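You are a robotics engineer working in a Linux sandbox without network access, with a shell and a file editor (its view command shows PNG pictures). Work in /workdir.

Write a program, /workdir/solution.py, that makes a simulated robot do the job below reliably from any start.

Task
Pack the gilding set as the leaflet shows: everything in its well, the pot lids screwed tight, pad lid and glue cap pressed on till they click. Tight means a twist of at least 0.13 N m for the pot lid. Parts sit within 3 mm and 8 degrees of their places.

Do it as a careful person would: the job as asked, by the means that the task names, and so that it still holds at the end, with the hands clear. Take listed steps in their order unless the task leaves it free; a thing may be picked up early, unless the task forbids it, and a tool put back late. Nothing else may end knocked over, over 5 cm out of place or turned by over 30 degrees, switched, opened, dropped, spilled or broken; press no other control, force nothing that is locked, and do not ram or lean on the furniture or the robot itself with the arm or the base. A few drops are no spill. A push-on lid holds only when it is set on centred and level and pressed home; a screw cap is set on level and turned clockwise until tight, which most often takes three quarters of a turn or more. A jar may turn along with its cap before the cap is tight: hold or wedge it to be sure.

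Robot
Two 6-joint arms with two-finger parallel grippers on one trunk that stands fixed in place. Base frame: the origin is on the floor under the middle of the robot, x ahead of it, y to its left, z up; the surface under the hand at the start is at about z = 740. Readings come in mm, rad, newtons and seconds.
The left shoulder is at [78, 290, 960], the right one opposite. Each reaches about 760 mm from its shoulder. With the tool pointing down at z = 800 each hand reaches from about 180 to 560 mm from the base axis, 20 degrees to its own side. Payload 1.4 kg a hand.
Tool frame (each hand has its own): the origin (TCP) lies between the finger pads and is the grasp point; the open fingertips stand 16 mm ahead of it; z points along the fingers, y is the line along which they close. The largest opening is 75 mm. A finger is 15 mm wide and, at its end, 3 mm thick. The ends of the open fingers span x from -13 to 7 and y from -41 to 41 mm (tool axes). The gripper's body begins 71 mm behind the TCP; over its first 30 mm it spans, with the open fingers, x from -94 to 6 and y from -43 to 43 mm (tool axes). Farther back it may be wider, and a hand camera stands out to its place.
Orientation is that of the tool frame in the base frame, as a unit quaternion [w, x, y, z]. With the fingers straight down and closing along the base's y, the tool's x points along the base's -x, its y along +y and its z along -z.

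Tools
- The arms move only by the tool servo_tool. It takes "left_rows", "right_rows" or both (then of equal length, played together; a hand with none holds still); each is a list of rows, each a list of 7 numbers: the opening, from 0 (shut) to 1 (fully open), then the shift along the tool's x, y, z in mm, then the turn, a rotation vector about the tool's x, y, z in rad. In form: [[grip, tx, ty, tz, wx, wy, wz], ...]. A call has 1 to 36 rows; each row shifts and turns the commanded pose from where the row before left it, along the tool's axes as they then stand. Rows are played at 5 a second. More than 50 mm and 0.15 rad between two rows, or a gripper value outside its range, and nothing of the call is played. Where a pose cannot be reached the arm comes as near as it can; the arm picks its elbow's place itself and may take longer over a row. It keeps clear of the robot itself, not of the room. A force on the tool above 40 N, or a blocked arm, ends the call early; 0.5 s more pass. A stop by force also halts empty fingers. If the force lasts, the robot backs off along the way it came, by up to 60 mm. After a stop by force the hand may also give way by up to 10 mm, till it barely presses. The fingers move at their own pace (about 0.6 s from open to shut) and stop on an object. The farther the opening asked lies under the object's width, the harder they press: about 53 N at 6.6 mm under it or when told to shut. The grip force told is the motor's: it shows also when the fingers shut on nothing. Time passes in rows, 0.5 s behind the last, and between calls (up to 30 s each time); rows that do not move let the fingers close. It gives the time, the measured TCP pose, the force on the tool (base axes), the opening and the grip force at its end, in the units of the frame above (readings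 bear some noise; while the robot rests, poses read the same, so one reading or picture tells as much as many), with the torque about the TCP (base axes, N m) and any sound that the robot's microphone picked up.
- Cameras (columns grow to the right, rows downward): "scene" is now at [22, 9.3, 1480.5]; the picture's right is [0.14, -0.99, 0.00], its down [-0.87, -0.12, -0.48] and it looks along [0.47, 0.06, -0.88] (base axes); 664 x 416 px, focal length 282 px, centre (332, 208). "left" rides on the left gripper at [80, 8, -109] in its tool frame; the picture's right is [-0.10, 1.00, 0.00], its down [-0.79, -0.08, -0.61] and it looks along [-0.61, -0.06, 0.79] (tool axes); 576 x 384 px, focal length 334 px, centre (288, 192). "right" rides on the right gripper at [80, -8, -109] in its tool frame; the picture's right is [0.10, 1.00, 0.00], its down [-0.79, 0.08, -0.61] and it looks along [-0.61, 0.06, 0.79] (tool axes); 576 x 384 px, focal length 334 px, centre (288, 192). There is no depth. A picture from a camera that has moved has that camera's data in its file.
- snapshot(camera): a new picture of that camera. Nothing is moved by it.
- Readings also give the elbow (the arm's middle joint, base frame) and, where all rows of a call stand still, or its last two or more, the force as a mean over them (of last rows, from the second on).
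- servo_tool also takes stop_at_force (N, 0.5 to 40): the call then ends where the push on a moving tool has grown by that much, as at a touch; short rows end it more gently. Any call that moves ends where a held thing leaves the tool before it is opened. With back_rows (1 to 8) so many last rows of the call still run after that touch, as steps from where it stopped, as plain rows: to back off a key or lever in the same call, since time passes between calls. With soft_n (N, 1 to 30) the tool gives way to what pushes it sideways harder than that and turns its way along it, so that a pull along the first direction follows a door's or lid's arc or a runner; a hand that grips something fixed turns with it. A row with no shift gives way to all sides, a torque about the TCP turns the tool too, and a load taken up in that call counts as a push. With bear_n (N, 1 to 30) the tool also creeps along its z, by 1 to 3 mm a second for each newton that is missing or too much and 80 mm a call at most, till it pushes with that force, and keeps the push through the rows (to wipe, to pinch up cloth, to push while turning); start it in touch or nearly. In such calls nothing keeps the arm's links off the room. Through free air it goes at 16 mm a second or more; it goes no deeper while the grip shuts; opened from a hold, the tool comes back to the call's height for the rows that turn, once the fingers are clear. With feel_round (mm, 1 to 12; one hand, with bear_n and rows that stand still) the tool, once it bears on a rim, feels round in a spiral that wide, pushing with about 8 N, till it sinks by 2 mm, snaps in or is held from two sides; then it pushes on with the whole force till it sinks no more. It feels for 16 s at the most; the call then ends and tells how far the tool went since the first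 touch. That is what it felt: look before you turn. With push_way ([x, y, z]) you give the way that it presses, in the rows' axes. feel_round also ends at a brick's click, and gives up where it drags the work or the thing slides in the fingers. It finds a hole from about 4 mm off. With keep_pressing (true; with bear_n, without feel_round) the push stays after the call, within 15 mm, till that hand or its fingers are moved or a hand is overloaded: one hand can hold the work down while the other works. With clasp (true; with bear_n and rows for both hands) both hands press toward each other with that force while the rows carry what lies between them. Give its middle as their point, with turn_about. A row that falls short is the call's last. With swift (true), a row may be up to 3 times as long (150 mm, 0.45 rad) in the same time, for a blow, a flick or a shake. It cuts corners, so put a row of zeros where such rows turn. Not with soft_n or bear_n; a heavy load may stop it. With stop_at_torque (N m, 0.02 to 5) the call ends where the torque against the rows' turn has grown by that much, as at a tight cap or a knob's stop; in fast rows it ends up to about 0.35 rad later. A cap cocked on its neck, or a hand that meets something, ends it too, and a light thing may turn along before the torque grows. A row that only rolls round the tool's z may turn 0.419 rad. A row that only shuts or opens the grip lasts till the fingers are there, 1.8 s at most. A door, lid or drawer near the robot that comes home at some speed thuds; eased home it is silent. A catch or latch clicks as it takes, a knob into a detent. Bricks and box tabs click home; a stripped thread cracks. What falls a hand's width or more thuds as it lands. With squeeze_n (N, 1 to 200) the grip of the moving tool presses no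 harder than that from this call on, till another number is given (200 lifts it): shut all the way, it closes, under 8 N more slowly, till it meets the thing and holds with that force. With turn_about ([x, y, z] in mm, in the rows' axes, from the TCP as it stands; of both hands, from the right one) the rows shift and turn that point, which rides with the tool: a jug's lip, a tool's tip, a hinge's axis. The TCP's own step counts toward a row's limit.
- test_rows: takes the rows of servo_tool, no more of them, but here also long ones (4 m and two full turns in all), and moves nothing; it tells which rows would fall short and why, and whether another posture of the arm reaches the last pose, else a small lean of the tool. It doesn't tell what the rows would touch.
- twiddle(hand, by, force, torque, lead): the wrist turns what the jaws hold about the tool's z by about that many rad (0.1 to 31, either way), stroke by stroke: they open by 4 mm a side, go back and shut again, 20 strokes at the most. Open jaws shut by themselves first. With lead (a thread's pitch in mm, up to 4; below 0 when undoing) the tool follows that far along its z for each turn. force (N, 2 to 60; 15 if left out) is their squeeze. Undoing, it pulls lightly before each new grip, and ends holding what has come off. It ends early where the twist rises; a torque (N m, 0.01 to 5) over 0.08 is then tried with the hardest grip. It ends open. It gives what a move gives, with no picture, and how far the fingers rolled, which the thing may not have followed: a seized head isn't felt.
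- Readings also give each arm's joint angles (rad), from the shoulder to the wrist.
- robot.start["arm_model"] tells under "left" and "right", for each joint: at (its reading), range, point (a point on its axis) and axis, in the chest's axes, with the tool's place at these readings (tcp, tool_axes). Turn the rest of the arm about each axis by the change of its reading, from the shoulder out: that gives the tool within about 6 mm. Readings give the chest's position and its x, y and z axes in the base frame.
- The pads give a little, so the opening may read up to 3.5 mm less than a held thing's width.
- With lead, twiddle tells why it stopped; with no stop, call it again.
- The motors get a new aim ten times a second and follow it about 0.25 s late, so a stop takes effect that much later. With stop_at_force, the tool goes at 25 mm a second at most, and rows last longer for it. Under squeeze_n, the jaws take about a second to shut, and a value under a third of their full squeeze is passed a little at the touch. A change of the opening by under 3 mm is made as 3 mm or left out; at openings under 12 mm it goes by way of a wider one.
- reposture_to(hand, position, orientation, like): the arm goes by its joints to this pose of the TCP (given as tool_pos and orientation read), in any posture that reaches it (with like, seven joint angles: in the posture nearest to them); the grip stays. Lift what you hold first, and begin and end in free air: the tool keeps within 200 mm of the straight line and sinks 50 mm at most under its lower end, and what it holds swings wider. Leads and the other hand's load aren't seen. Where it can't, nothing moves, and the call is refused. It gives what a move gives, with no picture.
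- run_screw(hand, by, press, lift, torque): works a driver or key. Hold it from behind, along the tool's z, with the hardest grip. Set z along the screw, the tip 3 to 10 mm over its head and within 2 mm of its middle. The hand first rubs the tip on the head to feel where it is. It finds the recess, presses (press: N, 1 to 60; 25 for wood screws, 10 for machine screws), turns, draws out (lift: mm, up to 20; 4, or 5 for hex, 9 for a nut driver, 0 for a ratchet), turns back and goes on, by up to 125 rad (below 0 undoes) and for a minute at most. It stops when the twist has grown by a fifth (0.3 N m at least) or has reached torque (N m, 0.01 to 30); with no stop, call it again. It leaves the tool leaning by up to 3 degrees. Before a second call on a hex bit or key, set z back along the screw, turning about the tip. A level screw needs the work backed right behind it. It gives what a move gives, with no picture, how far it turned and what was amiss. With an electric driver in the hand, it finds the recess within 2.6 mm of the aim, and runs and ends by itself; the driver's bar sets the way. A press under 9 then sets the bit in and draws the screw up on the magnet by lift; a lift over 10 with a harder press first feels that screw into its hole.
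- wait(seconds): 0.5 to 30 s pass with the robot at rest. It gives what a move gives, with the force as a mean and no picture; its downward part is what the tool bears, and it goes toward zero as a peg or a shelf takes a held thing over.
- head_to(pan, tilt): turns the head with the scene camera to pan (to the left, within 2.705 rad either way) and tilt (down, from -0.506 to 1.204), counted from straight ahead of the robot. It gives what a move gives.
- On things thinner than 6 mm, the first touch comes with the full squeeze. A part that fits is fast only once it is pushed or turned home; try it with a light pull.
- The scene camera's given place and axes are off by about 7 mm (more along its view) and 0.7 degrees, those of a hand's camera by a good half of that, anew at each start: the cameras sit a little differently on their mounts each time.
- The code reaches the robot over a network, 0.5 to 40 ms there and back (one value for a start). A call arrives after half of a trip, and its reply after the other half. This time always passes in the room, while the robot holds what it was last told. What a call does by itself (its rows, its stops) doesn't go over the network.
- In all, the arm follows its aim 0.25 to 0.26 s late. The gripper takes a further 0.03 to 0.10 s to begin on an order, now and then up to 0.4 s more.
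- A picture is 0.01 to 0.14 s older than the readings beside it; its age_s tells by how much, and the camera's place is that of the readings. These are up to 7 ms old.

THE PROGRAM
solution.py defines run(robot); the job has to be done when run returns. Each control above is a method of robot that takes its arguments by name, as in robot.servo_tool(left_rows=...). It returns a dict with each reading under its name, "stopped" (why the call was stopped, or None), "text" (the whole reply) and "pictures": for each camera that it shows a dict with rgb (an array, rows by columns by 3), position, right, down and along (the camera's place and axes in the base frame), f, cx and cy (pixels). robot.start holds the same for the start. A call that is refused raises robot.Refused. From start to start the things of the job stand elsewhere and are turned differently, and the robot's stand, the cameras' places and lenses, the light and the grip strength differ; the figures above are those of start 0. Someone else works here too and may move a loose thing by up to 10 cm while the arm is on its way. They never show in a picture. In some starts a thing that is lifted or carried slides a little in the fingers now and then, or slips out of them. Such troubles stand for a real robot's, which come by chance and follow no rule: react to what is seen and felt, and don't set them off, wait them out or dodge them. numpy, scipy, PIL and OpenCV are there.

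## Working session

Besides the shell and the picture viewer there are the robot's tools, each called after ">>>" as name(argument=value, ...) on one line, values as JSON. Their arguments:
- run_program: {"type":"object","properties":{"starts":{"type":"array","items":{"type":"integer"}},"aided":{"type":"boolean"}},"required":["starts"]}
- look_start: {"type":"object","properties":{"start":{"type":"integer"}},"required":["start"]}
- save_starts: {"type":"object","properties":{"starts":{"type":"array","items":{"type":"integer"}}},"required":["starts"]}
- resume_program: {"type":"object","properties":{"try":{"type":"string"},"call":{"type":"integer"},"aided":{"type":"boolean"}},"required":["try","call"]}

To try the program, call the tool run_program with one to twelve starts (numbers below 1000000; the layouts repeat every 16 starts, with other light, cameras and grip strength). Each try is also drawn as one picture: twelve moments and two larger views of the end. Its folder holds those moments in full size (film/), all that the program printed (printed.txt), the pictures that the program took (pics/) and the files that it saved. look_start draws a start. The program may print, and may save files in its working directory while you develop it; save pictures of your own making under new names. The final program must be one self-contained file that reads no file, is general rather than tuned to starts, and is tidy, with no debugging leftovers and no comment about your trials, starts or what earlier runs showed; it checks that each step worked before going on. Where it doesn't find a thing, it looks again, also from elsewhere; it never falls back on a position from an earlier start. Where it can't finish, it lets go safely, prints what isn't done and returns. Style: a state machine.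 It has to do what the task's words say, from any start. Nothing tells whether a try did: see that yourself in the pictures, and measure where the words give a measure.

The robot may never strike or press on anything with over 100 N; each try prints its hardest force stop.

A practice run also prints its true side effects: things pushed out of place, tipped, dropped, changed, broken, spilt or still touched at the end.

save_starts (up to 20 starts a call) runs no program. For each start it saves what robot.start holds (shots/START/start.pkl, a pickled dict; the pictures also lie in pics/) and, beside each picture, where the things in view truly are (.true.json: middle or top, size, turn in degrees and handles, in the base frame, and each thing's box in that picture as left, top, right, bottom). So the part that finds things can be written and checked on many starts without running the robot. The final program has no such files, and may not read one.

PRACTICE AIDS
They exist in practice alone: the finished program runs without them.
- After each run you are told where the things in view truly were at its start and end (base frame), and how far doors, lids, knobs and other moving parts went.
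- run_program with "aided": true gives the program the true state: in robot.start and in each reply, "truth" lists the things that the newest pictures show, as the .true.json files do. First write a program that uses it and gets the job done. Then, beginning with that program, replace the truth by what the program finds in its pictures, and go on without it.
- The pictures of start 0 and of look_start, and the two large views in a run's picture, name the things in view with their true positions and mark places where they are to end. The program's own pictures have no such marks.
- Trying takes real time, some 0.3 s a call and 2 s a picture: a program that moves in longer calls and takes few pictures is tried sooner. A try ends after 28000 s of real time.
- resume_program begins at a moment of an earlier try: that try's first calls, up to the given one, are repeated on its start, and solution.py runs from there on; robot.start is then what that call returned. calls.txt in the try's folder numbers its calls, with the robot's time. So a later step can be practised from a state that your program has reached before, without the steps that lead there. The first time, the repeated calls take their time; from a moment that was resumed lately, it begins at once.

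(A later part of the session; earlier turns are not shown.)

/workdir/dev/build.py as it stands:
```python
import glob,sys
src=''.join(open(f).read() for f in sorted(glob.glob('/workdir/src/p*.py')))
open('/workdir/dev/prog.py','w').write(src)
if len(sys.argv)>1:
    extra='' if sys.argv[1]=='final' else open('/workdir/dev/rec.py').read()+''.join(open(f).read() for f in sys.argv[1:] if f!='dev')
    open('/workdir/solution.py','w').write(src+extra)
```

View /workdir/runs/035_start106/film.png

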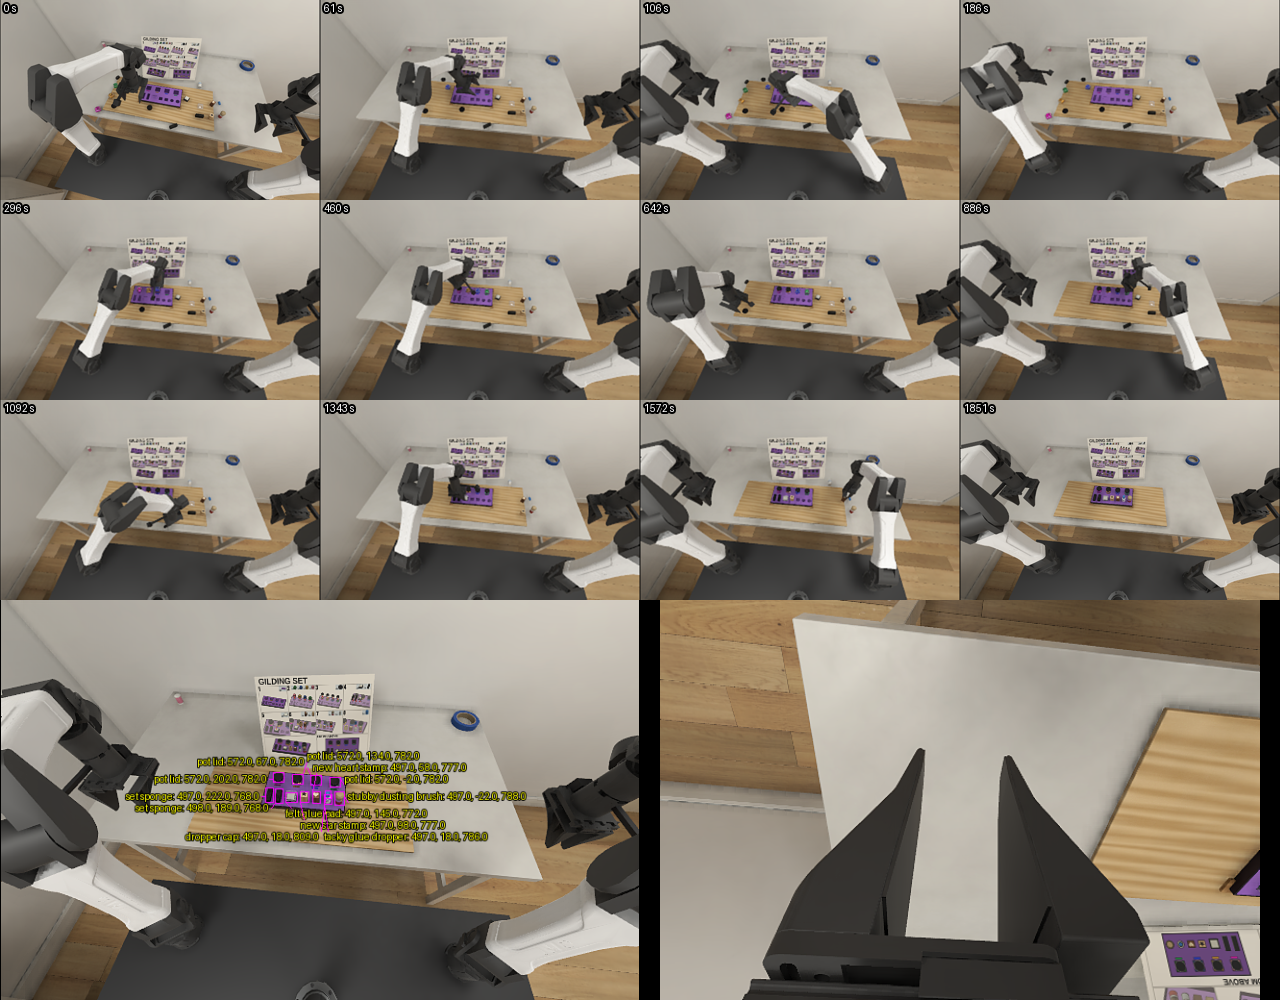

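```bash
cd /workdir/runs/035_start106; cat printed.txt | tail; sed -n 310,340p log.txt | cut -c1-220; echo ...; sed -n 470,560p log.txt | cut -c1-220
```

```text
   watch pad v629 drift [ 0.7 -0.8 -0.6 -0.  -0.1  0.1] s0.89 n102 moved [ 0. -0.  0.  0.  0. -0.] est-true [ 0.  -0.5 -1.3] tilt 0/1 yaw 30/-150
   watch pad v631 drift [ 0.6 -1.3 -0.4 -0.1 -0.1  0.1] s0.89 n102 moved [ 0.  0. -0.  0.  0. -0.] est-true [-0.3  0.  -1.2] tilt 1/1 yaw 30/-150
     push [634] [-0.  -0.  -1.5] err [-1.6 -1.7 -1.2 -0.7  0.4 -0.2] F [-0.4 -0.8  2.1] T [-0.02  0.    0.01] w 33.9
     push [635] [-0.  -0.  -0.4] err [-1.6 -1.2 -0.4 -0.8  0.5 -0.1] F [-2.5 -4.  -1.5] T [ 0.05 -0.06  0.07] w 33.9
CHOOSE [637] t996 real1386 pad into its well
INSPECT [637] t996 real1386 pad into its well
   again pad v640 drift [-1.   1.6 -0.2 -0.1  0.1  0.3] r1.00 moved 0 est-true [-1.  -1.4  0.2] tilt 0/0 yaw 30/-150
   plan left final True w 35/50 pitch -0 z 21 to [484.9 154.  763. ] margins 11.0 3.7
PICK [640] t1009 real1394 pad into its well
   keep pad v642 drift [-0.6  1.5 -1.5 -0.2 -0.3  0.2] True r0.93 est-true [-0.1 -0.6  0. ] tilt 0/0 yaw 30/-150
   keep pad v645 drift [-1.3  0.1 -1.4 -0.2 -0.3 -0.1] True r0.99 est-true [-0.1 -0.7  0.1] tilt 1/0 yaw 30/-150
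   gripped 34.2 off plan [-1.6  0.  -0.8 -0.   0.1 -0. ]
   watch pad v649 drift [-1.1  0.1 -1.7 -0.2 -0.3 -0.1] s0.88 n116 moved [ 0.2 -0.1  0.1 -0.  -0.3 -0. ] est-true [-0.1 -0.7 -1.2] tilt 1/0 yaw 30/-150
INSERT [649] t1021 real1405 pad into its well
  [650 1024.7] servo_tool {} STOP: stopped in row 17 (left hand): the held thing left the tool; the commanded pose is now the measured one | stopped in row 17 (left hand): the held thing left the tool; the commanded pose
!! INSERT: stopped in row 17 (left hand): the held thing left the tool; the commanded pose is now the measured one
RECOVER [650] t1025 real1409 pad into its well
CHOOSE [654] t1030 real1412 pad into its well
INSPECT [654] t1030 real1412 pad into its well
   again pad v656 drift [-1.1  0.7  0.   0.1  0.2  0.2] r0.91 moved 10 est-true [-0.7 -0.9  0.5] tilt 1/0 yaw 21/-70
   plan left final True w 35/50 pitch -0 z 22 to [484.9 154.  763. ] margins 10.0 3.7
PICK [656] t1037 real1418 pad into its well
   keep pad v658 drift [-1.3  0.7 -0.5 -0.  -0.2  0.2] True r0.97 est-true [-0.4 -0.4  0.3] tilt 0/0 yaw 20/-70
   keep pad v661 drift [-1.7  0.  -0.5 -0.  -0.1  0. ] True r0.98 est-true [-0.4 -0.4  0.3] tilt 1/0 yaw 20/-70
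   gripped 34.2 off plan [ 0.3  0.  -1.8 -0.   0.2 -0. ]
   watch pad v664 drift [-1.6  0.4 -0.9  0.  -0.2  0.1] s0.89 n117 moved [-0.  -0.2 -0.  -0.  -0.1  0.1] est-true [-0.9 -0.3 -0.6] tilt 1/0 yaw 20/-70
INSERT [664] t1047 real1428 pad into its well
   watch pad v666 drift [-1.4 -0.8 -0.4 -0.   0.1 -0.2] s0.77 n101 moved [-0.1  0.1 -0.  -0.  -0.1  0.2] est-true [-0.7 -0.8 -0. ] tilt 0/1 yaw 179/89
   watch pad v668 drift [-0.5 -0.5 -0.5 -0.1  0.1 -0. ] s0.67 n88 moved [ 0.   0.   0.  -0.  -0.1  0.1] est-true [-0.6 -0.6  0.2] tilt 8/9 yaw -179/90
   watch pad v670 drift [-0.4 -0.5 -0.6 -0.1  0.2 -0.1] s0.65 n85 moved [-0.   0.  -0.  -0.  -0.1  0. ] est-true [-0.5 -0.5  0.6] tilt 9/9 yaw -179/90
     push [671] [-0.  -0.  -0.7] err [-1.2  2.1  1.6  6.1  6.1 -0.1] F [ 3.6 -1.4  2. ] T [-0.01  0.09  0.01] w 34.2
...
     push [860] [-0.  -0.  -0.7] err [ 4.4  2.6  5.  -6.4  5.9  0.2] F [ 1.4 -0.2  3.8] T [ 0.06  0.05 -0.04] w 34.2
     push [861] [-0.8 -0.8 -0.7] err [ 0.5 -2.1  5.5 -6.9  6.  -0.1] F [0.2 0.9 2.4] T [ 0.03 -0.06  0.03] w 34.2
     push [862] [-0.6 -0.6 -1. ] err [-0.4 -1.4  1.9 -1.1  0.5 -0.1] F [ 1.8 -0.1  3.6] T [ 0.09 -0.05 -0.04] w 34.2
     push [863] [-0. -0. -3.] err [ 0.1 -0.8  1.9 -0.6  0.2 -0.2] F [-0.1 -0.4  5.8] T [ 0.02 -0.03 -0.01] w 34.2
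     push [864] [-0. -0. -2.] err [ 0.5 -1.3  2.2 -0.4 -0.  -0.3] F [-1.7  1.2  2.4] T [-0.02  0.03 -0.03] w 34.2
     push [865] [-0. -0. -2.] err [ 2.7 -0.3  2.3 -0.4 -0.1  0.1] F [ 6.5 -0.7  2.6] T [ 0.01  0.06 -0.06] w 34.2
     push [866] [0. 0. 0.] err [-3.   0.3 12.5 -0.2  1.2  0.2] F [ 0.2  0.4 -1.5] T [-0.06 -0.05  0.  ] w 34.2
   watch pad lid v867 drift [-1.6 -1.3 -0.8  0.2  0.2 -0.2] s0.96 n101 moved [-0.  -0.1 -0.  -0.1  0.  -0.1] est-true [-0.7 -0.7  0.6] tilt 1/2 yaw 90/0
   watch pad lid v868 drift [-1.7 -1.4 -0.5  0.2  0.2 -0.3] s0.69 n74 moved [ 0. -0.  0.  0.  0.  0.] est-true [-0.3  2.3 -4.5] tilt 1/2 yaw 90/0
   watch pad lid v870 drift [-1.1 -0.9 -0.6  0.3 -0.1  0. ] s0.64 n67 moved [-0.4 -0.  -0.3  0.   0.1 -0. ] est-true [-0.   2.4 -4.5] tilt 8/7 yaw 90/0
   watch pad lid v872 drift [-1.1 -0.9 -0.5  0.4 -0.3  0.1] s0.66 n70 moved [-0.  -0.  -0.   0.   0.1 -0. ] est-true [ 0.3  2.3 -4.7] tilt 9/8 yaw 90/1
     push [876] [-0.  -0.  -0.7] err [-5.1  4.1  1.4 -6.  -5.5 -0.1] F [-2.4  0.9  2.9] T [ 0.07 -0.06  0.03] w 34.2
     push [877] [ 0.8 -0.8 -0.7] err [ 3.1 -2.6  0.1 -6.7 -6.6  0. ] F [-1.9  0.2  0. ] T [-0.02 -0.02  0.  ] w 34.2
     push [878] [ 0.6 -0.6 -1. ] err [ 3.3  0.7 -0.7 -1.  -0.6  0.1] F [-5.1  2.6 -0.1] T [-0.04 -0.01 -0.03] w 34.2
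     push [879] [-0. -0. -3.] err [ 2.1  1.3 -0.7 -0.  -0.4  0.1] F [-0.2 -0.4  3.3] T [-0.04 -0.07  0.  ] w 34.2
     push [880] [-0. -0. -5.] err [ 2.8  1.8 -1.   0.2 -0.5  0.1] F [0.9 0.4 6.5] T [ 0.09 -0.05 -0.01] w 34.6
     push [881] [-0. -0. -8.] err [ 2.3  2.  -1.3  0.3 -0.5 -0.1] F [ 0.2 -0.6  8.7] T [ 0.08 -0.02  0.04] w 34.6
     push [882] [ -0.  -0. -11.] err [ 2.3  2.9 -1.8  0.4 -0.5  0. ] F [ 1.   0.3 10.8] T [ 0.01 -0.12  0.03] w 34.6
     push [883] [ -0.  -0. -14.] err [ 2.4  2.7 -2.3  0.4 -0.3 -0.2] F [ 0.  -0.5 13.2] T [ 0.03 -0.1  -0.02] w 34.6
     push [884] [ -0.  -0. -17.] err [ 2.6  3.1 -2.8  0.6 -0.2 -0.4] F [-1.2 -0.1 17. ] T [ 0.05 -0.05  0.05] w 34.6
     push [885] [ -0.  -0. -20.] err [ 2.6  3.2 -3.1  0.7 -0.1 -0.4] F [-1.1 -0.2 19.3] T [ 0.06 -0.09  0.  ] w 34.6
     push [886] [ -0.  -0. -23.] err [ 2.   3.8 -4.2  0.8  0.  -0.3] F [ 0.2  0.  23.9] T [ 0.03 -0.1   0.02] w 34.6
     push [887] [ -0.  -0. -26.] err [ 1.1  4.1 -5.5  0.9  0.3 -0.4] F [-1.5  0.3 27.5] T [ 0.06 -0.11  0.03] w 34.6
     push [888] [ -0.  -0. -29.] err [-0.2  5.2 -9.2  1.2  0.6 -0.3] F [ 0.6 -1.4 27.5] T [ 0.04 -0.17  0.07] w 34.2
     push [889] [ -0.  -0. -32.] err [ -0.8   5.1 -10.3   1.3   0.9  -0.5] F [-0.9 -0.3 31.6] T [ 0.05 -0.28  0.07] w 34.2
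     push [890] [-0. -0. -1.] err [ 3.6  0.5 -0.7 -0.2 -0.5 -0.1] F [ 1.4 -0.4  2.3] T [0.09 0.01 0.01] w 34.2
     push [891] [0. 0. 0.] err [-2.7  2.1 12.9  0.2  1.1 -0.1] F [ 0.4  0.1 -1.2] T [-0.03 -0.04  0.01] w 34.2
   watch pad lid v892 drift [-1.3 -0.  -0.6  0.3  0.  -0.1] s0.74 n79 moved [ 0.5  0.1  0.2  0.  -0.  -0. ] est-true [-0.   1.8 -4.5] tilt 1/2 yaw 90/0
!! PRESS: the pad lid does not click
RECOVER [892] t1376 real1902 pad lid onto the pad
   watch pad lid v896 drift [-1.4  0.  -0.9  0.2  0.1 -0. ] s0.95 n101 moved [-0.  -0.2 -0.   0.1  0.1 -0.2] est-true [ 0.1 -1.1 -3. ] tilt 0/1 yaw 1/-89
   watch pad lid v898 drift [-1.5  0.  -0.3  0.1  0.  -0. ] s0.96 n102 moved [ 0.   0.  -0.   0.1  0.1 -0. ] est-true [ 0.3 -1.4 -2.2] tilt 0/0 yaw 1/-90
     push [900] [-0.  -0.  -1.5] err [-122.5 -104.7  -23.2    0.1    0.4  -89.5] F [-1.1 -0.4  2.5] T [ 0.04 -0.05  0.05] w 34.2
     push [901] [-0.  -0.  -0.4] err [-122.7 -105.1  -23.     0.1    0.4  -89.6] F [ 0.4 -0.1 -0.3] T [ 0.   -0.03 -0.01] w 34.2
CHOOSE [906] t1393 real1920 pad lid onto the pad
CHECK_BASE [906] t1393 real1920 pad lid onto the pad
   sits pad v908 drift [-1.3 -0.7  0.3  0.   0.  -0.2] True [r0.94 e10.0 [-0.8 -0.1  0.1] 0] [r0.93 e9.9 [-0.8  0.6  0.8] 0] [r0.65 e6.5 [0.  1.9 6.9] 2] [r0.42 e4.0 [ 0.2 -3.2  7.3] 3] est-true [-0.2 -0.8  0.5] tilt 0/0
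CHOOSE [908] t1398 real1923 pad lid onto the pad
INSPECT [908] t1398 real1923 pad lid onto the pad
   again pad lid v910 drift [-0.6  1.7 -0.3  0.1  0.   0.3] r1.12 moved 2 est-true [-0.4 -0.9  0. ] tilt 0/0 yaw 0/-90
   plan left final True w 35/50 pitch -0 z 19 to [484.9 154.  772.6] margins 9.3 3.7
PICK [910] t1401 real1926 pad lid onto the pad
   keep pad lid v912 drift [-1.6 -0.6 -0.6  0.2 -0.1 -0.1] True r1.11 est-true [-0.8 -1.1 -0.1] tilt 0/0 yaw 0/-90
   keep pad lid v915 drift [-1.7 -0.6 -0.8  0.2 -0.1 -0.2] True r1.10 est-true [-0.9 -1.4 -0.2] tilt 0/0 yaw 0/-90
   gripped 34.6 off plan [ 0.9 -0.  -2.2  0.   0.1  0. ]
   watch pad lid v918 drift [-1.7 -0.6 -1.1  0.2 -0.  -0.1] s0.98 n108 moved [-0.1 -0.1 -0.   0.1 -0.  -0.2] est-true [-1.7 -1.7  0. ] tilt 1/1 yaw 1/-89
PRESS [918] t1414 real1936 pad lid onto the pad
   watch pad lid v920 drift [-1.1 -0.3  0.2  0.3 -0.  -0.3] s0.73 n80 moved [ 0.   0.1  0.   0.   0.1 -0.1] est-true [-0.7 -1.1  0.5] tilt 0/1 yaw 89/-1
   watch pad lid v922 drift [-0.3 -1.5  0.3  0.1 -0.1 -0.3] s0.81 n89 moved [-0.   0.1 -0.   0.   0.1 -0.1] est-true [-0.4 -1.5  0.7] tilt 8/7 yaw 90/0
   watch pad lid v924 drift [-0.3 -0.6 -0.1  0.1  0.  -0.3] s0.95 n105 moved [-0.  0. -0.  0.  0. -0.] est-true [-0.3 -1.1  0.1] tilt 8/8 yaw 90/0
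     push [929] [-0.  -0.  -0.7] err [ 1.  -1.9  1.1  6.1  5.9  0.1] F [ 0.7 -0.5 -0.7] T [ 0.01  0.01 -0.02] w 34.6
     push [930] [-0.8  0.8 -0.7] err [-0.5  3.5  1.2  6.2  6.   0.3] F [ 0.7 -1.6  0. ] T [-0.06 -0.01 -0.01] w 34.6
     push [931] [-0.6  0.6 -1. ] err [-0.2  0.5  1.9  0.2 -0.2  0. ] F [ 3.6 -0.7  1.5] T [-0.03 -0.01  0.03] w 34.6
     push [932] [-0. -0. -3.] err [ 0.5  0.4  1.7 -0.1 -0.4  0.2] F [ 1.9 -1.6  2.8] T [ 0.05 -0.01  0.02] w 34.6
     push [933] [-0. -0. -2.] err [ 2.3  1.1  2.  -0.2 -0.8  0.3] F [ 4.  -1.1  2.4] T [ 0.06 -0.01  0.01] w 34.6
     push [934] [-0. -0. -2.] err [ 1.7  1.   1.7 -0.1 -0.5  0.2] F [ 1.4 -0.8  2.5] T [0.06 0.01 0.02] w 34.6
     push [935] [-0. -0. -5.] err [ 1.3  1.6  1.3  0.1 -0.6  0.3] F [ 2.3 -0.1  4.2] T [-0.01  0.03  0.01] w 34.6
     push [936] [-0. -0. -8.] err [ 1.   1.5  0.8  0.2 -0.7  0.2] F [ 0.9 -0.4  6.8] T [ 0.05 -0.02  0.01] w 34.6
     push [937] [ -0.  -0. -11.] err [ 1.   1.8  0.2  0.2 -0.8  0.3] F [1.9 0.2 9.5] T [0.03 0.04 0.01] w 34.6
  [938 1448.8] servo_tool {'squeeze_n': 25} STOP: None | heard: snap
     push [938] [ -0.  -0. -14.] err [ 0.6  2.2 -1.3  0.3 -0.9  0.4] F [ 0.4 -0.8 11.7] T [0.01 0.04 0.01] w 34.6
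     push [939] [-0. -0. -1.] err [ 1.4  0.4  1.5 -0.2 -0.9  0.4] F [-1.6 -0.5 -0.5] T [-0.06  0.01 -0.01] w 34.6
     push [940] [-0.  -0.  -0.4] err [ 1.4  0.5  1.7 -0.2 -0.9  0.4] F [-1.8 -1.1 -1.7] T [-0.03 -0.04 -0.02] w 34.6
CHECK [942] t1455 real2000 pad lid onto the pad
   sits pad lid v943 drift [-1.3 -1.1  0.3  0.1 -0.  -0.1] True [r1.11 e14.6 [-0.7  0.2  0.1] 0] [r1.11 e14.5 [-0.8 -0.5  1.7] 0] [r1.09 e14.1 [-0.8 -0.6  1.9] 0] [r0.77 e8.4 [-0.6  0.  10.9] 0] est-true [-0.2 -0.8 -0.4]
CHOOSE [943] t1455 real2000 pad lid onto the pad
INSPECT [943] t1455 real2000 star into its well
   again star v946 drift [ 0.7  1.1  0.8  0.3 -0.2 -0.1] r1.09 moved 1 est-true [ 0.1 -0.8  0.1] tilt 1/0 yaw 158/158
   plan right final False w 24/39 pitch 0 z 41 to [365.4 -70.4 751. ] margins 12.9 11.7
PICK [946] t1463 real2012 star into its well
   keep star v948 drift [ 0.7  2.4  0.6  0.2 -0.2  0.1] True r1.16 est-true [-0.2 -0.3 -0.1] tilt 1/0 yaw 158/158
   keep star v951 drift [ 0.8  1.9  0.8  0.2 -0.2  0. ] True r1.06 est-true [-0.1 -0.4  0. ] tilt 1/0 yaw 158/158
   gripped 23.4 off plan [-1.1  0.  -1.4 -0.  -0.3 -0. ]
   watch star v954 drift [ 0.9  2.5  1.   0.2 -0.3  0. ] s0.84 n100 moved [ 0.9  0.3  0.4 -0.1  0.6 -0.1] est-true [-0.6 -0.8  0. ] tilt 1/1 yaw 158/158
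SET_DOWN [954] t1472 real2021 star into its well
   watch star v957 drift [ 2.7  0.5  0.3 -0.1 -0.3 -0.1] s0.93 n110 moved [-0.1 -0.3 -0.   0.4 -0.  -0.3] est-true [ 1.1  0.2 -2.2] tilt 1/1 yaw -120/-120
   watch star v959 drift [ 2.7  0.4 -0.1 -0.1 -0.2 -0.1] s0.82 n97 moved [ 0.  -0.   0.   0.2  0.1 -0. ] est-true [ 1.   0.2 -1.8] tilt 0/0 yaw -120/-120
     push [960] [-0.  -0.  -1.5] err [-0.8 -2.  -2.3 -0.5  0.5  0.2] F [-6.1 -3.9  0.8] T [ 0.   -0.08 -0.04] w 23.4
     push [961] [-0.  -0.  -0.4] err [ 0.3 -2.  -1.3 -0.4  0.3  0.1] F [2.9 3.3 0.4] T [-0.08  0.01 -0.06] w 23.4
CHOOSE [963] t1484 real2035 star into its well
INSPECT [963] t1484 real2035 star into its well
   again star v965 drift [ 0.1  0.8  1.   0.3 -0.2  0.2] r0.97 moved 3 est-true [ 0.  -2.  -0.1] tilt 1/0 yaw -120/-120
   plan left final True w 24/39 pitch -10 z 42 to [484.9 107.8 756. ] margins 4.2 3.1
PICK [965] t1488 real2038 star into its well
   keep star v968 drift [ 1.9  0.1 -1.7 -0.1 -0.4  0.2] True r1.08 est-true [ 0.3 -2.9 -0.2] tilt 0/0 yaw -120/-120
   keep star v971 drift [ 0.6  0.1 -1.8 -0.1 -0.3 -0.1] True r1.06 est-true [ 0.2 -1.3  0.2] tilt 0/0 yaw -120/-120
   gripped 23.5 off plan [ 0.5 -0.  -2.7  0.  -0.  -0. ]
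   watch star v976 drift [ 0.1  0.1 -1.8 -0.1 -0.3  0.1] s0.82 n95 moved [-0.6 -0.  -0.4 -0.1  0.1  0. ] est-true [ 0.4 -1.  -0.3] tilt 2/1 yaw -120/-120
INSERT [976] t1507 real2052 star into its well
   watch star v978 drift [-0.7 -0.3 -0.5  0.1 -0.  -0.1] s0.82 n96 moved [ 0.1 -0.1  0.   0.   0.   0. ] est-true [-0.8 -0.1 -0.2] tilt 0/0 yaw -90/-90
   watch star v980 drift [-1.4 -1.6  0.2  0.1  0.  -0.2] s0.85 n100 moved [ 0. -0. -0.  0. -0.  0.] est-true [-0.5 -0.4 -0.3] tilt 8/7 yaw -90/-89
```

```bash
cd /workdir/dev; ./py build.py final; wc -l /workdir/solution.py; sed -n 1,620p /workdir/solution.py
```

```text
2358 /workdir/solution.py
"""Packs the gilding set as its leaflet shows.

Lengths are in mm, angles in rad.  Poses are 4x4 matrices in a world frame that is tied to the tray and lies
close to the robot's base frame.  A part's own frame has its origin in the middle of its underside, z up.
"""
import contextlib
import enum
import functools
import itertools
from dataclasses import dataclass

import cv2
import numpy as np
from numpy.linalg import inv, norm
from scipy.linalg import block_diag
from scipy.ndimage import gaussian_filter1d, maximum_filter1d
from scipy.optimize import least_squares
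from scipy.spatial import ConvexHull
from scipy.spatial.transform import Rotation

# ---------------------------------------------------------------------------------------------- geometry

UP = np.array([0.0, 0.0, 1.0])
FINGERS_DOWN = np.diag([-1.0, 1.0, -1.0, 1.0])


def frame(rotation=np.eye(3), origin=(0, 0, 0)):
    pose = np.eye(4)
    pose[:3, :3] = rotation
    pose[:3, 3] = origin
    return pose


def shift(x=0.0, y=0.0, z=0.0):
    return frame(origin=(x, y, z))


def spin(axis, angle):
    """Turn about x, y or z (axis 0, 1, 2); an array of angles gives a stack of poses."""
    angle = np.asarray(angle, float)
    pose = np.zeros(angle.shape + (4, 4))
    i, j = (axis + 1) % 3, (axis + 2) % 3
    pose[..., axis, axis] = pose[..., 3, 3] = 1
    pose[..., i, i] = pose[..., j, j] = np.cos(angle)
    pose[..., j, i] = np.sin(angle)
    pose[..., i, j] = -np.sin(angle)
    return pose


def from_vector(vector):
    """Pose from a shift (first three numbers) and a rotation vector (last three)."""
    return frame(cv2.Rodrigues(np.array(vector[3:], float))[0], vector[:3])


def rotation_vector(pose):
    return Rotation.from_matrix(pose[..., :3, :3]).as_rotvec()


def gap(a, b):
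    """Shift and turn, in world axes, that take pose a to pose b."""
    turn = rotation_vector(b[..., :3, :3] @ np.swapaxes(a[..., :3, :3], -1, -2))
    return np.concatenate([b[..., :3, 3] - a[..., :3, 3], turn], -1)


def nudged(pose, vector):
    """The pose shifted, and turned about its own origin, in world axes."""
    moved = np.array(pose)
    moved[..., :3, :3] = from_vector(vector)[:3, :3] @ pose[..., :3, :3]
    moved[..., :3, 3] += vector[:3]
    return moved


def between(start, end, stride, turn):
    """Poses from one to another, the last included, in steps no longer than a stride and a turn."""
    way = gap(start, end)
    count = int(max(norm(way[:3]) / stride, norm(way[3:]) / turn)) + 1
    return [nudged(start, way * (i + 1) / count) for i in range(count)]


def raised(pose, height):
    return shift(z=height) @ pose


def apply(pose, points):
    return np.asarray(points, float) @ np.swapaxes(pose[..., :3, :3], -1, -2) + pose[..., None, :3, 3]


def place_of(pose, point):
    return pose[..., :3, :3] @ np.asarray(point, float) + pose[..., :3, 3]


def unit(vectors):
    return vectors / (norm(vectors, axis=-1, keepdims=True) + 1e-12)


def wrap(angle, period=2 * np.pi):
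    return (angle + period / 2) % period - period / 2


def heading(pose):
    return np.arctan2(pose[1, 0], pose[0, 0])


def lean(pose):
    return np.arccos(np.clip(pose[2, 2], -1, 1))


def upright(x, y, z, yaw=0.0):
    return shift(x, y, z) @ spin(2, yaw)


# -------------------------------------------------------------------------------------------- kinematics

SIDES = {"left": 1, "right": -1}
SHOULDER = np.array([60.0, 300.0, 960.0])
SHOULDER_OUT, UPPER_ARM, FOREARM, WRIST, ELBOW_BEND = 20.0, 264.0, 252.2, 73.9, 0.2402
TOOL_OFFSET = np.array([44.0, 0.0, 166.4])
JOINT_STIFFNESS = np.array([80.0, 80.0, 80.0, 10.0, 10.0, 10.0])
JOINT_RANGE = np.array([[-2.58, 3.01], [-1.53, 2.05], [0.73, 3.05], [-1.535, 1.535], [0.04, 3.10], [-2.059, 2.059]])


def link_frames(side, joints):
    """Frames of the six links and of the tool."""
    q = np.moveaxis(np.asarray(joints), -1, 0)
    steps = (shift(*SHOULDER * [1, side, 1]) @ spin(2, -side * q[0]),
             shift(x=SHOULDER_OUT) @ spin(1, q[1]),
             shift(z=UPPER_ARM) @ spin(1, q[2] - ELBOW_BEND),
             shift(z=FOREARM) @ spin(1, q[3] + ELBOW_BEND),
             shift(z=WRIST) @ spin(0, -side * (q[4] - np.pi / 2)),
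             spin(2, -side * q[5]),
             shift(*TOOL_OFFSET))
    return list(itertools.accumulate(steps, np.matmul))


def solve_joints(side, tool):
    """Joint angles for tool poses; beyond its reach the arm is stretched."""
    wrist = place_of(tool, -TOOL_OFFSET) - SHOULDER * [1, side, 1]
    azimuth = np.arctan2(wrist[..., 1], wrist[..., 0])
    local = spin(2, -azimuth) @ tool
    yaw = np.arcsin(np.clip(local[..., 1, 2], -1, 1))
    pitch = np.arctan2(local[..., 0, 2], local[..., 2, 2]) % (2 * np.pi)
    out = np.hypot(wrist[..., 0], wrist[..., 1]) - SHOULDER_OUT - WRIST * np.sin(pitch)
    rise = wrist[..., 2] - WRIST * np.cos(pitch)
    span = np.hypot(out, rise)
    elbow = np.arccos(np.clip((span ** 2 - UPPER_ARM ** 2 - FOREARM ** 2) / (2 * UPPER_ARM * FOREARM), -1, 1))
    shoulder = np.arctan2(out, rise) - np.arctan2(FOREARM * np.sin(elbow), UPPER_ARM + FOREARM * np.cos(elbow))
    rest = spin(0, yaw) @ spin(1, -pitch) @ local
    roll = np.arctan2(rest[..., 1, 0], rest[..., 0, 0])
    return np.stack([-side * azimuth, shoulder, elbow + ELBOW_BEND, pitch - shoulder - elbow - ELBOW_BEND,
                     np.pi / 2 + side * yaw, -side * roll], -1)


def joint_torques(side, joints, point, wrench):
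    """What the joints must give (N m) for a force (N) and a torque (N m) at a point of the tool."""
    poses = link_frames(side, joints + 1e-4 * np.eye(7, 6))[-1] @ shift(*point)
    return gap(poses[6], poses[:6]) * [10, 10, 10, 1e4, 1e4, 1e4] @ wrench


def gravity_torques(side, joints):
    """Rough weight on the shoulder, the elbow and the two wrist joints (N m)."""
    links = link_frames(side, joints)
    loads = [(mass, place_of(link, centre)) for link, mass, centre in
             zip(links[1:6], (1.4, 1.0, 0.45, 0.4, 0.75), ((0, 0, 130), (0, 0, 125), (0, 0, 55), (0, 0, 10), (5, 0, 75)))]
    axes = (links[1][..., :3, 1], links[2][..., :3, 1], links[3][..., :3, 1], -side * links[4][..., :3, 0])
    return np.stack([sum((np.cross(centre - links[i + 1][..., :3, 3], -UP) * axis).sum(-1) * mass * 9.81e-3
                         for mass, centre in loads[i:]) for i, axis in enumerate(axes)], -1)


class ArmErrors:
    """Learns how the true tool pose differs from the one that the motors report."""

    SPREAD = np.concatenate([np.radians([2.0, 1.0, 1.5, 2.5, 2.5, 2.5]),  # joint offsets
                             np.radians([0.08, 0.15, 0.5, 0.5]),           # sag under weight
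                             np.radians([0.2, 0.2]),                       # play taken up by weight
                             np.radians([0.12, 0.08, 0.08, 0.12]),         # play taken up by motion
                             [12, 12, 6], np.radians([0.4, 0.6, 0.5]),     # the arm's foot
                             [0.8, 0.8, 0.8], np.radians([0.15, 0.15, 0.15])])  # the tool
    SCATTER = np.array([0.6, 0.6, 0.4, 0.002, 0.002, 0.002])

    def __init__(self, side):
        self.side = side
        self.weights = np.zeros(len(self.SPREAD))
        self.samples = []

    def _model(self, weights, joints, torques, play):
        p = weights * self.SPREAD
        q = joints + p[:6]
        q[..., 1:5] += p[6:10] * (torques - [10, 5.3, 0, 0])
        q[..., 3:5] += p[10:12] * np.tanh(torques[..., 2:] / 0.06)
        q[..., [0, 3, 4, 5]] += p[12:16] * play[..., [0, 3, 4, 5]]
        foot = shift(*SHOULDER * [1, self.side, 1])
        return foot @ from_vector(p[16:22]) @ inv(foot) @ link_frames(self.side, q)[-1] @ from_vector(p[22:28])

    def true_pose(self, reported, play=np.zeros(6)):
        joints = solve_joints(self.side, reported)
        nominal = link_frames(self.side, joints)[-1]
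        return self._model(self.weights, joints, gravity_torques(self.side, joints), play) @ inv(nominal) @ reported

    def reported_pose(self, true, play=np.zeros(6)):
        reported = true
        for _ in range(4):
            reported = reported @ inv(self.true_pose(reported, play)) @ true
        return reported

    def learn(self, reported, play, true):
        joints = solve_joints(self.side, reported)
        self.samples.append((joints, gravity_torques(self.side, joints), play.copy(), true))
        joints, torques, plays, poses = (np.array(column) for column in zip(*self.samples))

        def misfit(weights):
            return np.append(gap(self._model(weights, joints, torques, plays), poses) / self.SCATTER, weights)

        self.weights = least_squares(misfit, self.weights, loss="soft_l1", f_scale=3, max_nfev=6).x


# ------------------------------------------------------------------------------------------------ pictures

def ramp(value, low, high):
    return np.clip((value - low) / (high - low), 0, 1)


def colour_maps(rgb, level):
    """For each colour of the set, how well each pixel of a white-balanced picture matches it (0 to 1)."""
    smooth = cv2.GaussianBlur(rgb, (0, 0), 0.7) + 6
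    red, green, blue = np.log(smooth).transpose(2, 0, 1)
    red, blue = red - green, blue - green
    light = smooth.mean(2) / level
    around = cv2.morphologyEx(light, cv2.MORPH_CLOSE, np.ones((25, 25)))
    return {
        "purple": ramp(blue, 0.25, 0.4) * ramp(red, 0.1, 0.2) * ramp(blue - red, -0.05, 0.05),
        "magenta": ramp(red, 0.42, 0.6) * ramp(blue, 0.15, 0.3) * ramp(red - blue, -0.1, 0.02),
        "gold": ramp(blue, -0.41, -0.5) * ramp(blue + 1.5 * red, 0.02, -0.06) * ramp(red, 0.08, 0.15),
        "blue": ramp(blue, 0.2, 0.4) * ramp(red, 0.26, 0.19) * ramp(red, -0.27, -0.18),
        "green": ramp(red, -0.06, -0.2) * ramp(blue, 0, -0.12),
        "sky": ramp(red, -0.06, -0.18) * ramp(blue + 0.3 * red, -0.12, -0.02),
        "red": ramp(red, 0.2, 0.4) * ramp(blue, 0.15, 0.05) * ramp(red + 1.2 * blue, 0.08, 0.26),
        "brown": ramp(red, 0.24, 0.3) * ramp(blue, -0.18, -0.26) * ramp(blue + 1.5 * red, -0.03, 0.04) * ramp(light, 0.8, 0.65),
        "black": ramp(light, 0.62, 0.25) * ramp(abs(red), 0.36, 0.26),
        "ink": ramp(light / around, 0.7, 0.5) * ramp(around, 0.3, 0.85) * ramp(abs(blue - red), 0.7, 0.55) * ramp(abs(red), 0.36, 0.26),
        "wood": ramp(blue - red, -0.22, -0.4),
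    }


class View:
    """A picture with its camera's pose; `covered` marks the pixels that the gripper hides."""

    def __init__(self, picture, pose, balance=np.ones(3), covered=None):
        self.rgb = picture["rgb"].astype(np.float32) * balance.astype(np.float32)
        self.pose = pose
        self.focal = picture["f"]
        self.centre = np.array([picture["cx"], picture["cy"]]) - 0.5
        self.maps = colour_maps(self.rgb, np.percentile(self.rgb[::4, ::4].mean(2), 75) + 6)
        self.open = np.ones(self.rgb.shape[:2], np.float32) if covered is None else (~covered).astype(np.float32)

    def edge_maps(self):
        """For eight directions of an edge's normal, how much such an edge shows at or near each pixel (0 to 1)."""
        smooth = cv2.GaussianBlur(self.rgb, (0, 0), 0.8)
        across, down = (cv2.Sobel(smooth, -1, *order, scale=0.125) for order in ((1, 0), (0, 1)))
        whole = (across ** 2 + down ** 2).mean(2) + 1e-3
        maps = []
        for angle in np.arange(8) * np.pi / 8:
            share = (cv2.addWeighted(across, np.cos(angle), down, np.sin(angle), 0) ** 2).mean(2) / whole
            edges = ramp(whole ** 0.5, 1.5, 6) * ramp(share, 0.7, 0.92) * self.open
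            maps.append(cv2.GaussianBlur(edges.astype(np.float32), (0, 0), 1.2))
        return np.array(maps)

    def project(self, points):
        local = (points - self.pose[:3, 3]) @ self.pose[:3, :3]
        return local[..., :2] / np.maximum(local[..., 2:], 5) * self.focal + self.centre

    def shows(self, point, within):
        """Whether a point is well inside the picture, not behind the gripper, and near enough."""
        pixel = self.project(point)
        return (norm(point - self.pose[:3, 3]) < within and (abs(pixel - self.centre) < self.centre - 45).all()
                and sample(self.open, pixel + circle(30, corners=8)[:, :2]).min() > 0.5)

    def way_from(self, point):
        return unit(self.pose[:3, 3] - point)

    def rays(self, pixels):
        flat = (np.asarray(pixels, float) - self.centre) / self.focal
        return np.concatenate([flat, np.ones_like(flat[..., :1])], -1) @ self.pose[:3, :3].T

    def on_level(self, pixels, height):
        """Where the pixels' rays meet a level plane."""
        rays = self.rays(pixels)
        return self.pose[:3, 3] + rays * (height - self.pose[2, 3]) / np.minimum(rays[..., 2:], -0.02)


def camera_pose(picture):
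    axes = np.array([picture["right"], picture["down"], picture["along"]]).T
    return frame(Rotation.from_matrix(axes).as_matrix(), picture["position"])


def sample(image, pixels):
    """Image values at pixels (any array shape ending in 2); zero outside."""
    flat = np.asarray(pixels, np.float32).reshape(-1, 2)
    padded = np.pad(flat, ((0, -len(flat) % 256 + 256), (0, 0))).reshape(-1, 256, 2)
    values = cv2.remap(image, padded, None, cv2.INTER_LINEAR).reshape((-1,) + image.shape[2:])
    return values[:len(flat)].reshape(np.shape(pixels)[:-1] + image.shape[2:])


@dataclass
class Outline:
    """Points on a model's edges, their directions, their outer sides, and the rule by which each is looked for."""
    points: np.ndarray
    tangents: np.ndarray
    outward: np.ndarray
    rules: np.ndarray

    @staticmethod
    def join(outlines):
        return Outline(*(np.concatenate([getattr(o, name) for o in outlines])
                         for name in ("points", "tangents", "outward", "rules")))

    def where(self, keep):
        return Outline(self.points[keep], self.tangents[keep], self.outward[keep], self.rules[keep])


def trace(corners, rule, spacing, outward, closed=True):
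    """Outline along a polyline; `outward` gives the outer side for points and tangents."""
    corners = np.asarray(corners, float)
    if closed:
        corners = np.vstack([corners, corners[:1]])
    steps = np.diff(corners, axis=0)
    run = np.append(0, np.cumsum(norm(steps, axis=1)))
    count = max(int(run[-1] / spacing), 3)
    at = (np.arange(count) + 0.5) * run[-1] / count
    leg = np.searchsorted(run, at) - 1
    tangents = unit(steps[leg])
    points = corners[leg] + tangents * (at - run[leg])[:, None]
    return Outline(points, tangents, outward(points, tangents), np.full(count, rule, dtype="U12"))


def flat_trace(corners, rule, spacing, sign=1):
    """Outline round a level, counter-clockwise polygon; the colour lies inside, or outside for sign -1."""
    return trace(corners, rule, spacing, lambda points, tangents: sign * np.cross(tangents, UP))


STEP = 0.5
SIDE_STEPS = 4
EDGE_FLOOR = 2.5
EDGE_SWELL = 0.35  # pixels by which blur and glare may push all edges of a thing out or in
TINTS = {"magenta": (0.8, -0.8, 0), "gold": (0.4, 1.0, -1.4), "blue": (-0.6, 0, 0.6), "green": (-1, 1, 0)}


def sides_of(values):
    """Values a little inside and a little outside of each place on the search lines."""
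    return values[:, :-2 * SIDE_STEPS], values[:, 2 * SIDE_STEPS:]


def change(values, width=0.75, order=1):
    """Slope (or bend) per pixel along the search lines, from inside to outside."""
    return gaussian_filter1d(values, width / STEP, axis=1, order=order)[:, SIDE_STEPS:-SIDE_STEPS] / STEP ** order


def edge_strength(view, rule, lines, pixels_per_mm):
    """How much each place on the search lines looks like the sort of edge that the rule names."""
    colour = sample(view.rgb, lines)
    light = colour.mean(2)
    if rule in ("rim", "neck"):
        width = 1.2 if rule == "rim" else max(1.1, 0.9 * pixels_per_mm)
        return 1.1 * width ** 2 * np.maximum(-change(colour.min(2), width, 2), 0)
    if rule == "finger":
        return np.maximum(change(light), 0) * (sides_of(light)[0] < 95)
    if rule == "light":
        inside, outside = sides_of(light + 6)
        return np.maximum(-change(light), 0) * ramp(inside / outside, 1.15, 1.5)
    contrast = np.sqrt((change(colour) ** 2).mean(2))
    if rule == "any":
        return contrast
    inside, outside = sides_of(sample(view.maps[{"tray": "purple", "brim": "black"}.get(rule, rule)], lines))
    if rule == "tray":
        return np.maximum(-change(light), 0) * (inside > 0.5)
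    if rule == "black":
        return np.maximum(change(light), 0) * np.minimum(2 * inside, 1)
    if rule == "brim":
        return contrast * np.minimum(2 * inside, 1)
    if rule == "wood":
        return 120 * np.maximum(change(np.log(colour + 6) @ np.float32([-1, 0, 1])), 0) * inside * (1 - outside)
    if rule in TINTS:
        return 120 * np.maximum(-change(np.log(colour + 6) @ np.float32(TINTS[rule])), 0) * np.minimum(3 * inside, 1)
    return contrast * np.clip(3 * (inside - outside) + (0.45 if rule == "sky" else 0), 0, 1)


def edge_profiles(view, pose, outline, reach):
    """Edge strength across each outline point, `reach` pixels to both sides."""
    points = apply(pose, outline.points)
    pixels = view.project(points)
    along = unit(view.project(points + 0.2 * outline.tangents @ pose[:3, :3].T) - pixels)
    normals = along[:, ::-1] * [1, -1]
    outward = view.project(points + 0.2 * outline.outward @ pose[:3, :3].T) - pixels
    normals *= np.where((outward * normals).sum(1) < 0, -1, 1)[:, None]
    count = int(reach / STEP) + 1
    offsets = np.arange(-count - SIDE_STEPS, count + SIDE_STEPS + 1) * STEP
    lines = pixels[:, None] + normals[:, None] * offsets[:, None]
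    strength = np.zeros((len(points), 2 * count + 1))
    for rule in set(outline.rules):
        rows = outline.rules == rule
        strength[rows] = edge_strength(view, rule, lines[rows], view.focal / norm(pose[:3, 3] - view.pose[:3, 3]))
    seen = np.logical_and(*sides_of(sample(view.open, lines) > 0.99))
    return pixels, normals, offsets[SIDE_STEPS:-SIDE_STEPS], strength * seen, seen[:, count]


def match_edges(view, pose, outline, reach):
    """The image edge that belongs to each outline point: pixels, normals, weights, and which points are in sight."""
    pixels, normals, offsets, strength, seen = edge_profiles(view, pose, outline, reach)
    peaks = (strength[:, 1:-1] >= strength[:, :-2]) & (strength[:, 1:-1] > strength[:, 2:])
    rating = np.sqrt(strength[:, 1:-1]) * peaks * np.exp(-0.5 * (offsets[1:-1] / reach) ** 2)
    best = rating.argmax(1) + 1
    rows = np.arange(len(best))
    before, peak, after = (strength[rows, best + k] for k in (-1, 0, 1))
    fine = np.clip(0.5 * (before - after) / np.minimum(before - 2 * peak + after, -1e-6), -0.5, 0.5)
    weights = np.clip(peak / EDGE_FLOOR - 1, 0, 1) * (rating.max(1) > 0)
    return pixels + normals * (offsets[best] + fine * STEP)[:, None], normals, weights, seen


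@dataclass
class Fit:
    pose: np.ndarray
    share: float
    count: float


def fit_pose(views, pose, outline_in, reaches, spread, prior=None, pivot=(0, 0, 0)):
    """Moves a model till its outline lies on the pictures' edges.

    `spread` is how far the pose may stray from `prior`, as a shift of the pivot and a turn about it in world axes.
    The result tells which share of the outline in sight found an edge, and how many of its points did.
    """
    to_pivot = shift(*pivot)
    prior = (pose if prior is None else prior) @ to_pivot
    stiffness, swell = np.eye(7) / EDGE_SWELL ** 2, 0.0
    stiffness[:6, :6] = np.diag(np.asarray(spread, float) ** -2) if np.ndim(spread) == 1 else inv(spread)
    for reach in reaches:
        found = []
        for view in views:
            outline = outline_in(view, pose)
            found.append((view, outline.points, *match_edges(view, pose, outline, reach)))
        for _ in range(3):
            centre = pose @ to_pivot
            normal, pull = stiffness.copy(), stiffness @ np.append(gap(centre, prior), -swell)
            agreeing = in_sight = 0
            for view, points, targets, normals, weights, seen in found:
                world = apply(pose, points)
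                local = (world - view.pose[:3, 3]) @ view.pose[:3, :3]
                depth = np.maximum(local[:, 2:], 5)
                misfit = ((targets - view.project(world)) * normals).sum(1) - swell
                slope = np.hstack([normals, -(normals * local[:, :2]).sum(1, keepdims=True) / depth]) * view.focal / depth
                slope = slope @ view.pose[:3, :3].T
                jacobian = np.hstack([slope, np.cross(world - centre[:3, 3], slope), np.ones_like(depth)])
                scale = max(0.45, reach / 4)
                trust = weights / (1 + (misfit / scale) ** 2) / (1.6 * scale) ** 2
                normal += jacobian.T @ (jacobian * trust[:, None])
                pull += jacobian.T @ (misfit * trust)
                agreeing += (weights * seen * (abs(misfit) < 1.0)).sum()
                in_sight += seen.sum()
            step = np.linalg.solve(normal, pull)
            pose, swell = nudged(centre, step[:6]) @ inv(to_pivot), swell + step[6]
    return Fit(pose, agreeing / max(in_sight, 1), agreeing)


# ----------------------------------------------------------------------------------- the gripper in its picture

CAMERA_AXIS = np.array([-0.6093, -0.0598, 0.7907])
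CAMERA_RIGHT = np.array([-0.0976, 0.9952, 0.0])
CAMERA_PLACE = np.array([80.0, 8.0, -109.5])
FINGER_EDGES = (  # of the left gripper when shut: which finger, which way its outer side faces along y, corners
    (1, 1, [(3.3, 24.96, -68.8), (4.25, 24.35, -52.4), (5.7, 22.37, -48.2), (5.5, 7.5, -12.4), (5.4, 2.68, 15.0)]),
    (1, -1, [(-46.9, 1.94, -31.3), (-34.7, 1.11, -18.0), (-18.1, 0.0, 0.6), (-5.4, 0.0, 14.8), (4.7, 0.09, 15.1)]),
    (-1, -1, [(5.75, -24.97, -61.9), (5.8, -24.9, -54.4), (5.8, -7.29, -12.5), (5.6, -2.64, 14.7)]),
    (-1, 1, [(-56.1, -2.65, -41.3), (-37.5, -1.34, -20.9), (-17.9, -0.05, 1.0), (-5.4, 0.0, 14.8), (4.8, -0.11, 15.0)]))


def nominal_mount(side):
    """The hand camera's pose in the tool frame, as built."""
    along, right = unit(CAMERA_AXIS * [1, side, 1]), CAMERA_RIGHT * [side, 1, 1]
    right = unit(right - along * (right @ along))
    return frame(np.array([right, np.cross(along, right), along]).T, CAMERA_PLACE * [1, side, 1])


def finger_corners(side, opening):
    return [(finger * side, facing * side, (np.array(corners) + [0, finger * opening / 2, 0]) * [1, side, 1])
            for finger, facing, corners in FINGER_EDGES]


def finger_outline(side, opening):
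    return Outline.join([trace(corners, "finger", 1.5, lambda points, _: np.tile([0.0, facing, 0.0], (len(points), 1)), False)
                         for _, facing, corners in finger_corners(side, opening)])


def measure_mount(side, shots):
    """Where the camera really sits, from the fingers' outline in (picture, opening) pairs."""
    mount = nominal_mount(side)
    views = {View(picture, mount): finger_outline(side, opening) for picture, opening in shots}
    fits = [fit_pose(views, shift(x, 0, z), lambda view, _: views[view], (24, 14, 8, 4, 2, 2), [4, 4, 4, 0.004, 0.004, 0.004],
                     np.eye(4), CAMERA_PLACE * [1, side, 1]) for x, z in ((0, 0), (4, -3), (-4, 3), (3, 4), (-3, -4))]
    best = max(fits, key=lambda fit: fit.count)
    return inv(best.pose) @ mount


def gripper_cover(picture, side, mount, opening):
    """The pixels that the gripper hides."""
    covered = np.zeros(picture["rgb"].shape[:2], np.uint8)

    def fill(points):
        local = apply(inv(mount), points)
        pixels = local[:, :2] / np.maximum(local[:, 2:], 5) * picture["f"] + [picture["cx"] - 0.5, picture["cy"] - 0.5]
        cv2.fillPoly(covered, [np.round(pixels).astype(np.int32)], 1)

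    edges = finger_corners(side, opening)
    for (finger, _, outer), (_, _, inner) in (edges[:2], edges[2:]):
        root = finger * (opening / 2 + np.array([3.0, 25.0]))
        fill(np.vstack([outer, inner[::-1], [(-75, root[0], -70), (-60, root[1], -75)]]))
    fill([(6, y, z) for y, z in ((-66, -61), (66, -61), (66, -100), (-66, -100))])
    return cv2.dilate(covered, np.ones((3, 3), np.uint8)) > 0


# ------------------------------------------------------------------------------------------------ the tray

TABLE_TOP, BOARD_TOP, TRAY_TOP = 740.0, 751.0, 768.0
TRAY_SIZE = (290.0, 150.0)
TRAY_FACE = (285.64, 144.93)
BOARD_SIZE, BOARD_CENTRE = (740.0, 310.0), (0.0, -35.0)
POT_WELLS = (-102.5, -34.17, 34.17, 102.5)
LABEL_ROW, LABEL_SIZE = 14.3, (24.0, 7.0)
WELLS = {  # middle (to the right, to the back) and size; one number is a diameter
    **{f"pot {i}": ((u, 40.15), (37.4, 37.4)) for i, u in enumerate(POT_WELLS)},
    "sponge 0": ((-122.57, -35.23), (18.3, 52.5)), "sponge 1": ((-88.41, -35.23), (18.3, 52.5)),
    "pad": ((-44.19, -35.23), (36.5, 36.5)), "star": ((2.01, -35.23), (25.33, 25.33)),
    "heart": ((42.19, -35.23), (25.33, 25.33)), "dropper": ((82.39, -35.23), (25.23,)), "brush": ((122.58, -35.23), (27.23,))}


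def rectangle(width, depth, z=0.0, rounding=0.0):
    corners = [(sx * (width / 2 - rounding) + rounding * np.cos(a), sy * (depth / 2 - rounding) + rounding * np.sin(a), z)
               for k, (sx, sy) in enumerate(((1, 1), (-1, 1), (-1, -1), (1, -1)))
               for a in (k + np.linspace(0, 1, 4 if rounding else 1)) * np.pi / 2]
    return np.array(corners)


def circle(radius, z=0.0, corners=40):
    angles = np.linspace(0, 2 * np.pi, corners, endpoint=False)
    return np.column_stack([radius * np.cos(angles), radius * np.sin(angles), np.full(corners, z)])


def well_rim(name):
    centre, size = WELLS[name]
    return (rectangle(*size) if len(size) == 2 else circle(size[0] / 2)) + [*centre, 0]


TRAY_OUTLINE = Outline.join([flat_trace(rectangle(*TRAY_FACE, z=-0.2), "tray", 4)]
                            + [flat_trace(well_rim(name), "tray", 2.5, -1) for name in WELLS])


def board_outline(eye):
    """The board's silhouette for an eye; both are given in the tray's frame."""
    corners = rectangle(*BOARD_SIZE) + [*BOARD_CENTRE, 0]
    sides = []
    for start, end in zip(corners, np.roll(corners, -1, 0)):
        outward = unit(np.cross(end - start, UP))
        level = (TABLE_TOP if (eye - start) @ outward > 0 else BOARD_TOP) - TRAY_TOP
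        sides.append(trace([start + level * UP, end + level * UP], "wood", 5, lambda points, _: points * 0 + outward, False))
    return Outline.join(sides)


def tray_plan():
    """The tray's top at one pixel per mm, with 200 mm of margin: 1 on bright purple, else -1."""
    plan = np.full((550, 690), -1, np.float32)
    for corners, value in [(rectangle(*TRAY_FACE), 1)] + [(well_rim(name), -1) for name in WELLS if name != "pad"]:
        cv2.fillPoly(plan, [np.round(corners[:, :2] + [345, 275]).astype(np.int32)], value)
    return cv2.GaussianBlur(plan, (0, 0), 2)


def bright_purple(view):
    vivid = (view.rgb[..., 2] - view.rgb[..., 1]) * (view.maps["purple"] > 0.5)
    return vivid > 0.6 * np.percentile(vivid[vivid > 0], 80) if (vivid > 0).sum() > 50 else np.zeros(vivid.shape, bool)


def aim_at_tray(view, tray):
    """The camera pose, turned by up to 9 degrees, under which the tray's plan best matches the picture."""
    rows, columns = np.mgrid[4:view.rgb.shape[0]:8, 4:view.rgb.shape[1]:8]
    votes = ((bright_purple(view) * 2.0 - 1) * view.open)[rows, columns].ravel()
    rays = view.rays(np.column_stack([columns.ravel(), rows.ravel()])) @ view.pose[:3, :3]
    plan = tray_plan()

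    def rating(pose):
        local = inv(tray) @ pose
        directions = rays @ local[:3, :3].T
        hits = local[:2, 3] - directions[:, :2] * local[2, 3] / np.minimum(directions[:, 2:], -0.05)
        return votes @ plan[np.clip(hits[:, 1] + 275, 0, 549).astype(int), np.clip(hits[:, 0] + 345, 0, 689).astype(int)]

    angles = np.radians(np.arange(-9, 9.1, 1.0))
    return max((view.pose @ from_vector([0, 0, 0, a, b, c]) for a in angles for b in angles for c in np.radians([-4, 0, 4])),
               key=rating)


def find_tray(view):
    """The tray's pose (x to the right, y to the back, origin on its top) from the scene camera, or None."""
    count, labels, stats, _ = cv2.connectedComponentsWithStats((view.maps["purple"] > 0.5).astype(np.uint8))
    for label in np.argsort(-stats[1:, cv2.CC_STAT_AREA])[:3] + 1:
        rows, columns = np.nonzero(labels == label)
        points = view.on_level(np.column_stack([columns, rows]), TRAY_TOP)[:, :2].astype(np.float32)
        centre, size, angle = cv2.minAreaRect(points)
        if abs(max(size) - TRAY_SIZE[0]) < 30 and abs(min(size) - TRAY_SIZE[1]) < 25:
            yaw = np.radians(angle) + (np.pi / 2 if size[0] < size[1] else 0)
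            fits = [fit_pose([view], upright(*centre, TRAY_TOP, yaw + turn), lambda *_: TRAY_OUTLINE, (3, 2, 1.5, 1.5),
                             [10, 10, 10, 0.012, 0.012, 0.05]) for turn in (0, np.pi)]
            best = max(fits, key=lambda fit: fit.share)
            if best.share > 0.5:
                return best.pose
    return None


# ----------------------------------------------------------------------------------------------- the parts

class Solid:
    """A convex piece of a part.  Its colour names the rule by which its silhouette is looked for."""

    def __init__(self, corners, colour=None, clear=False):
```

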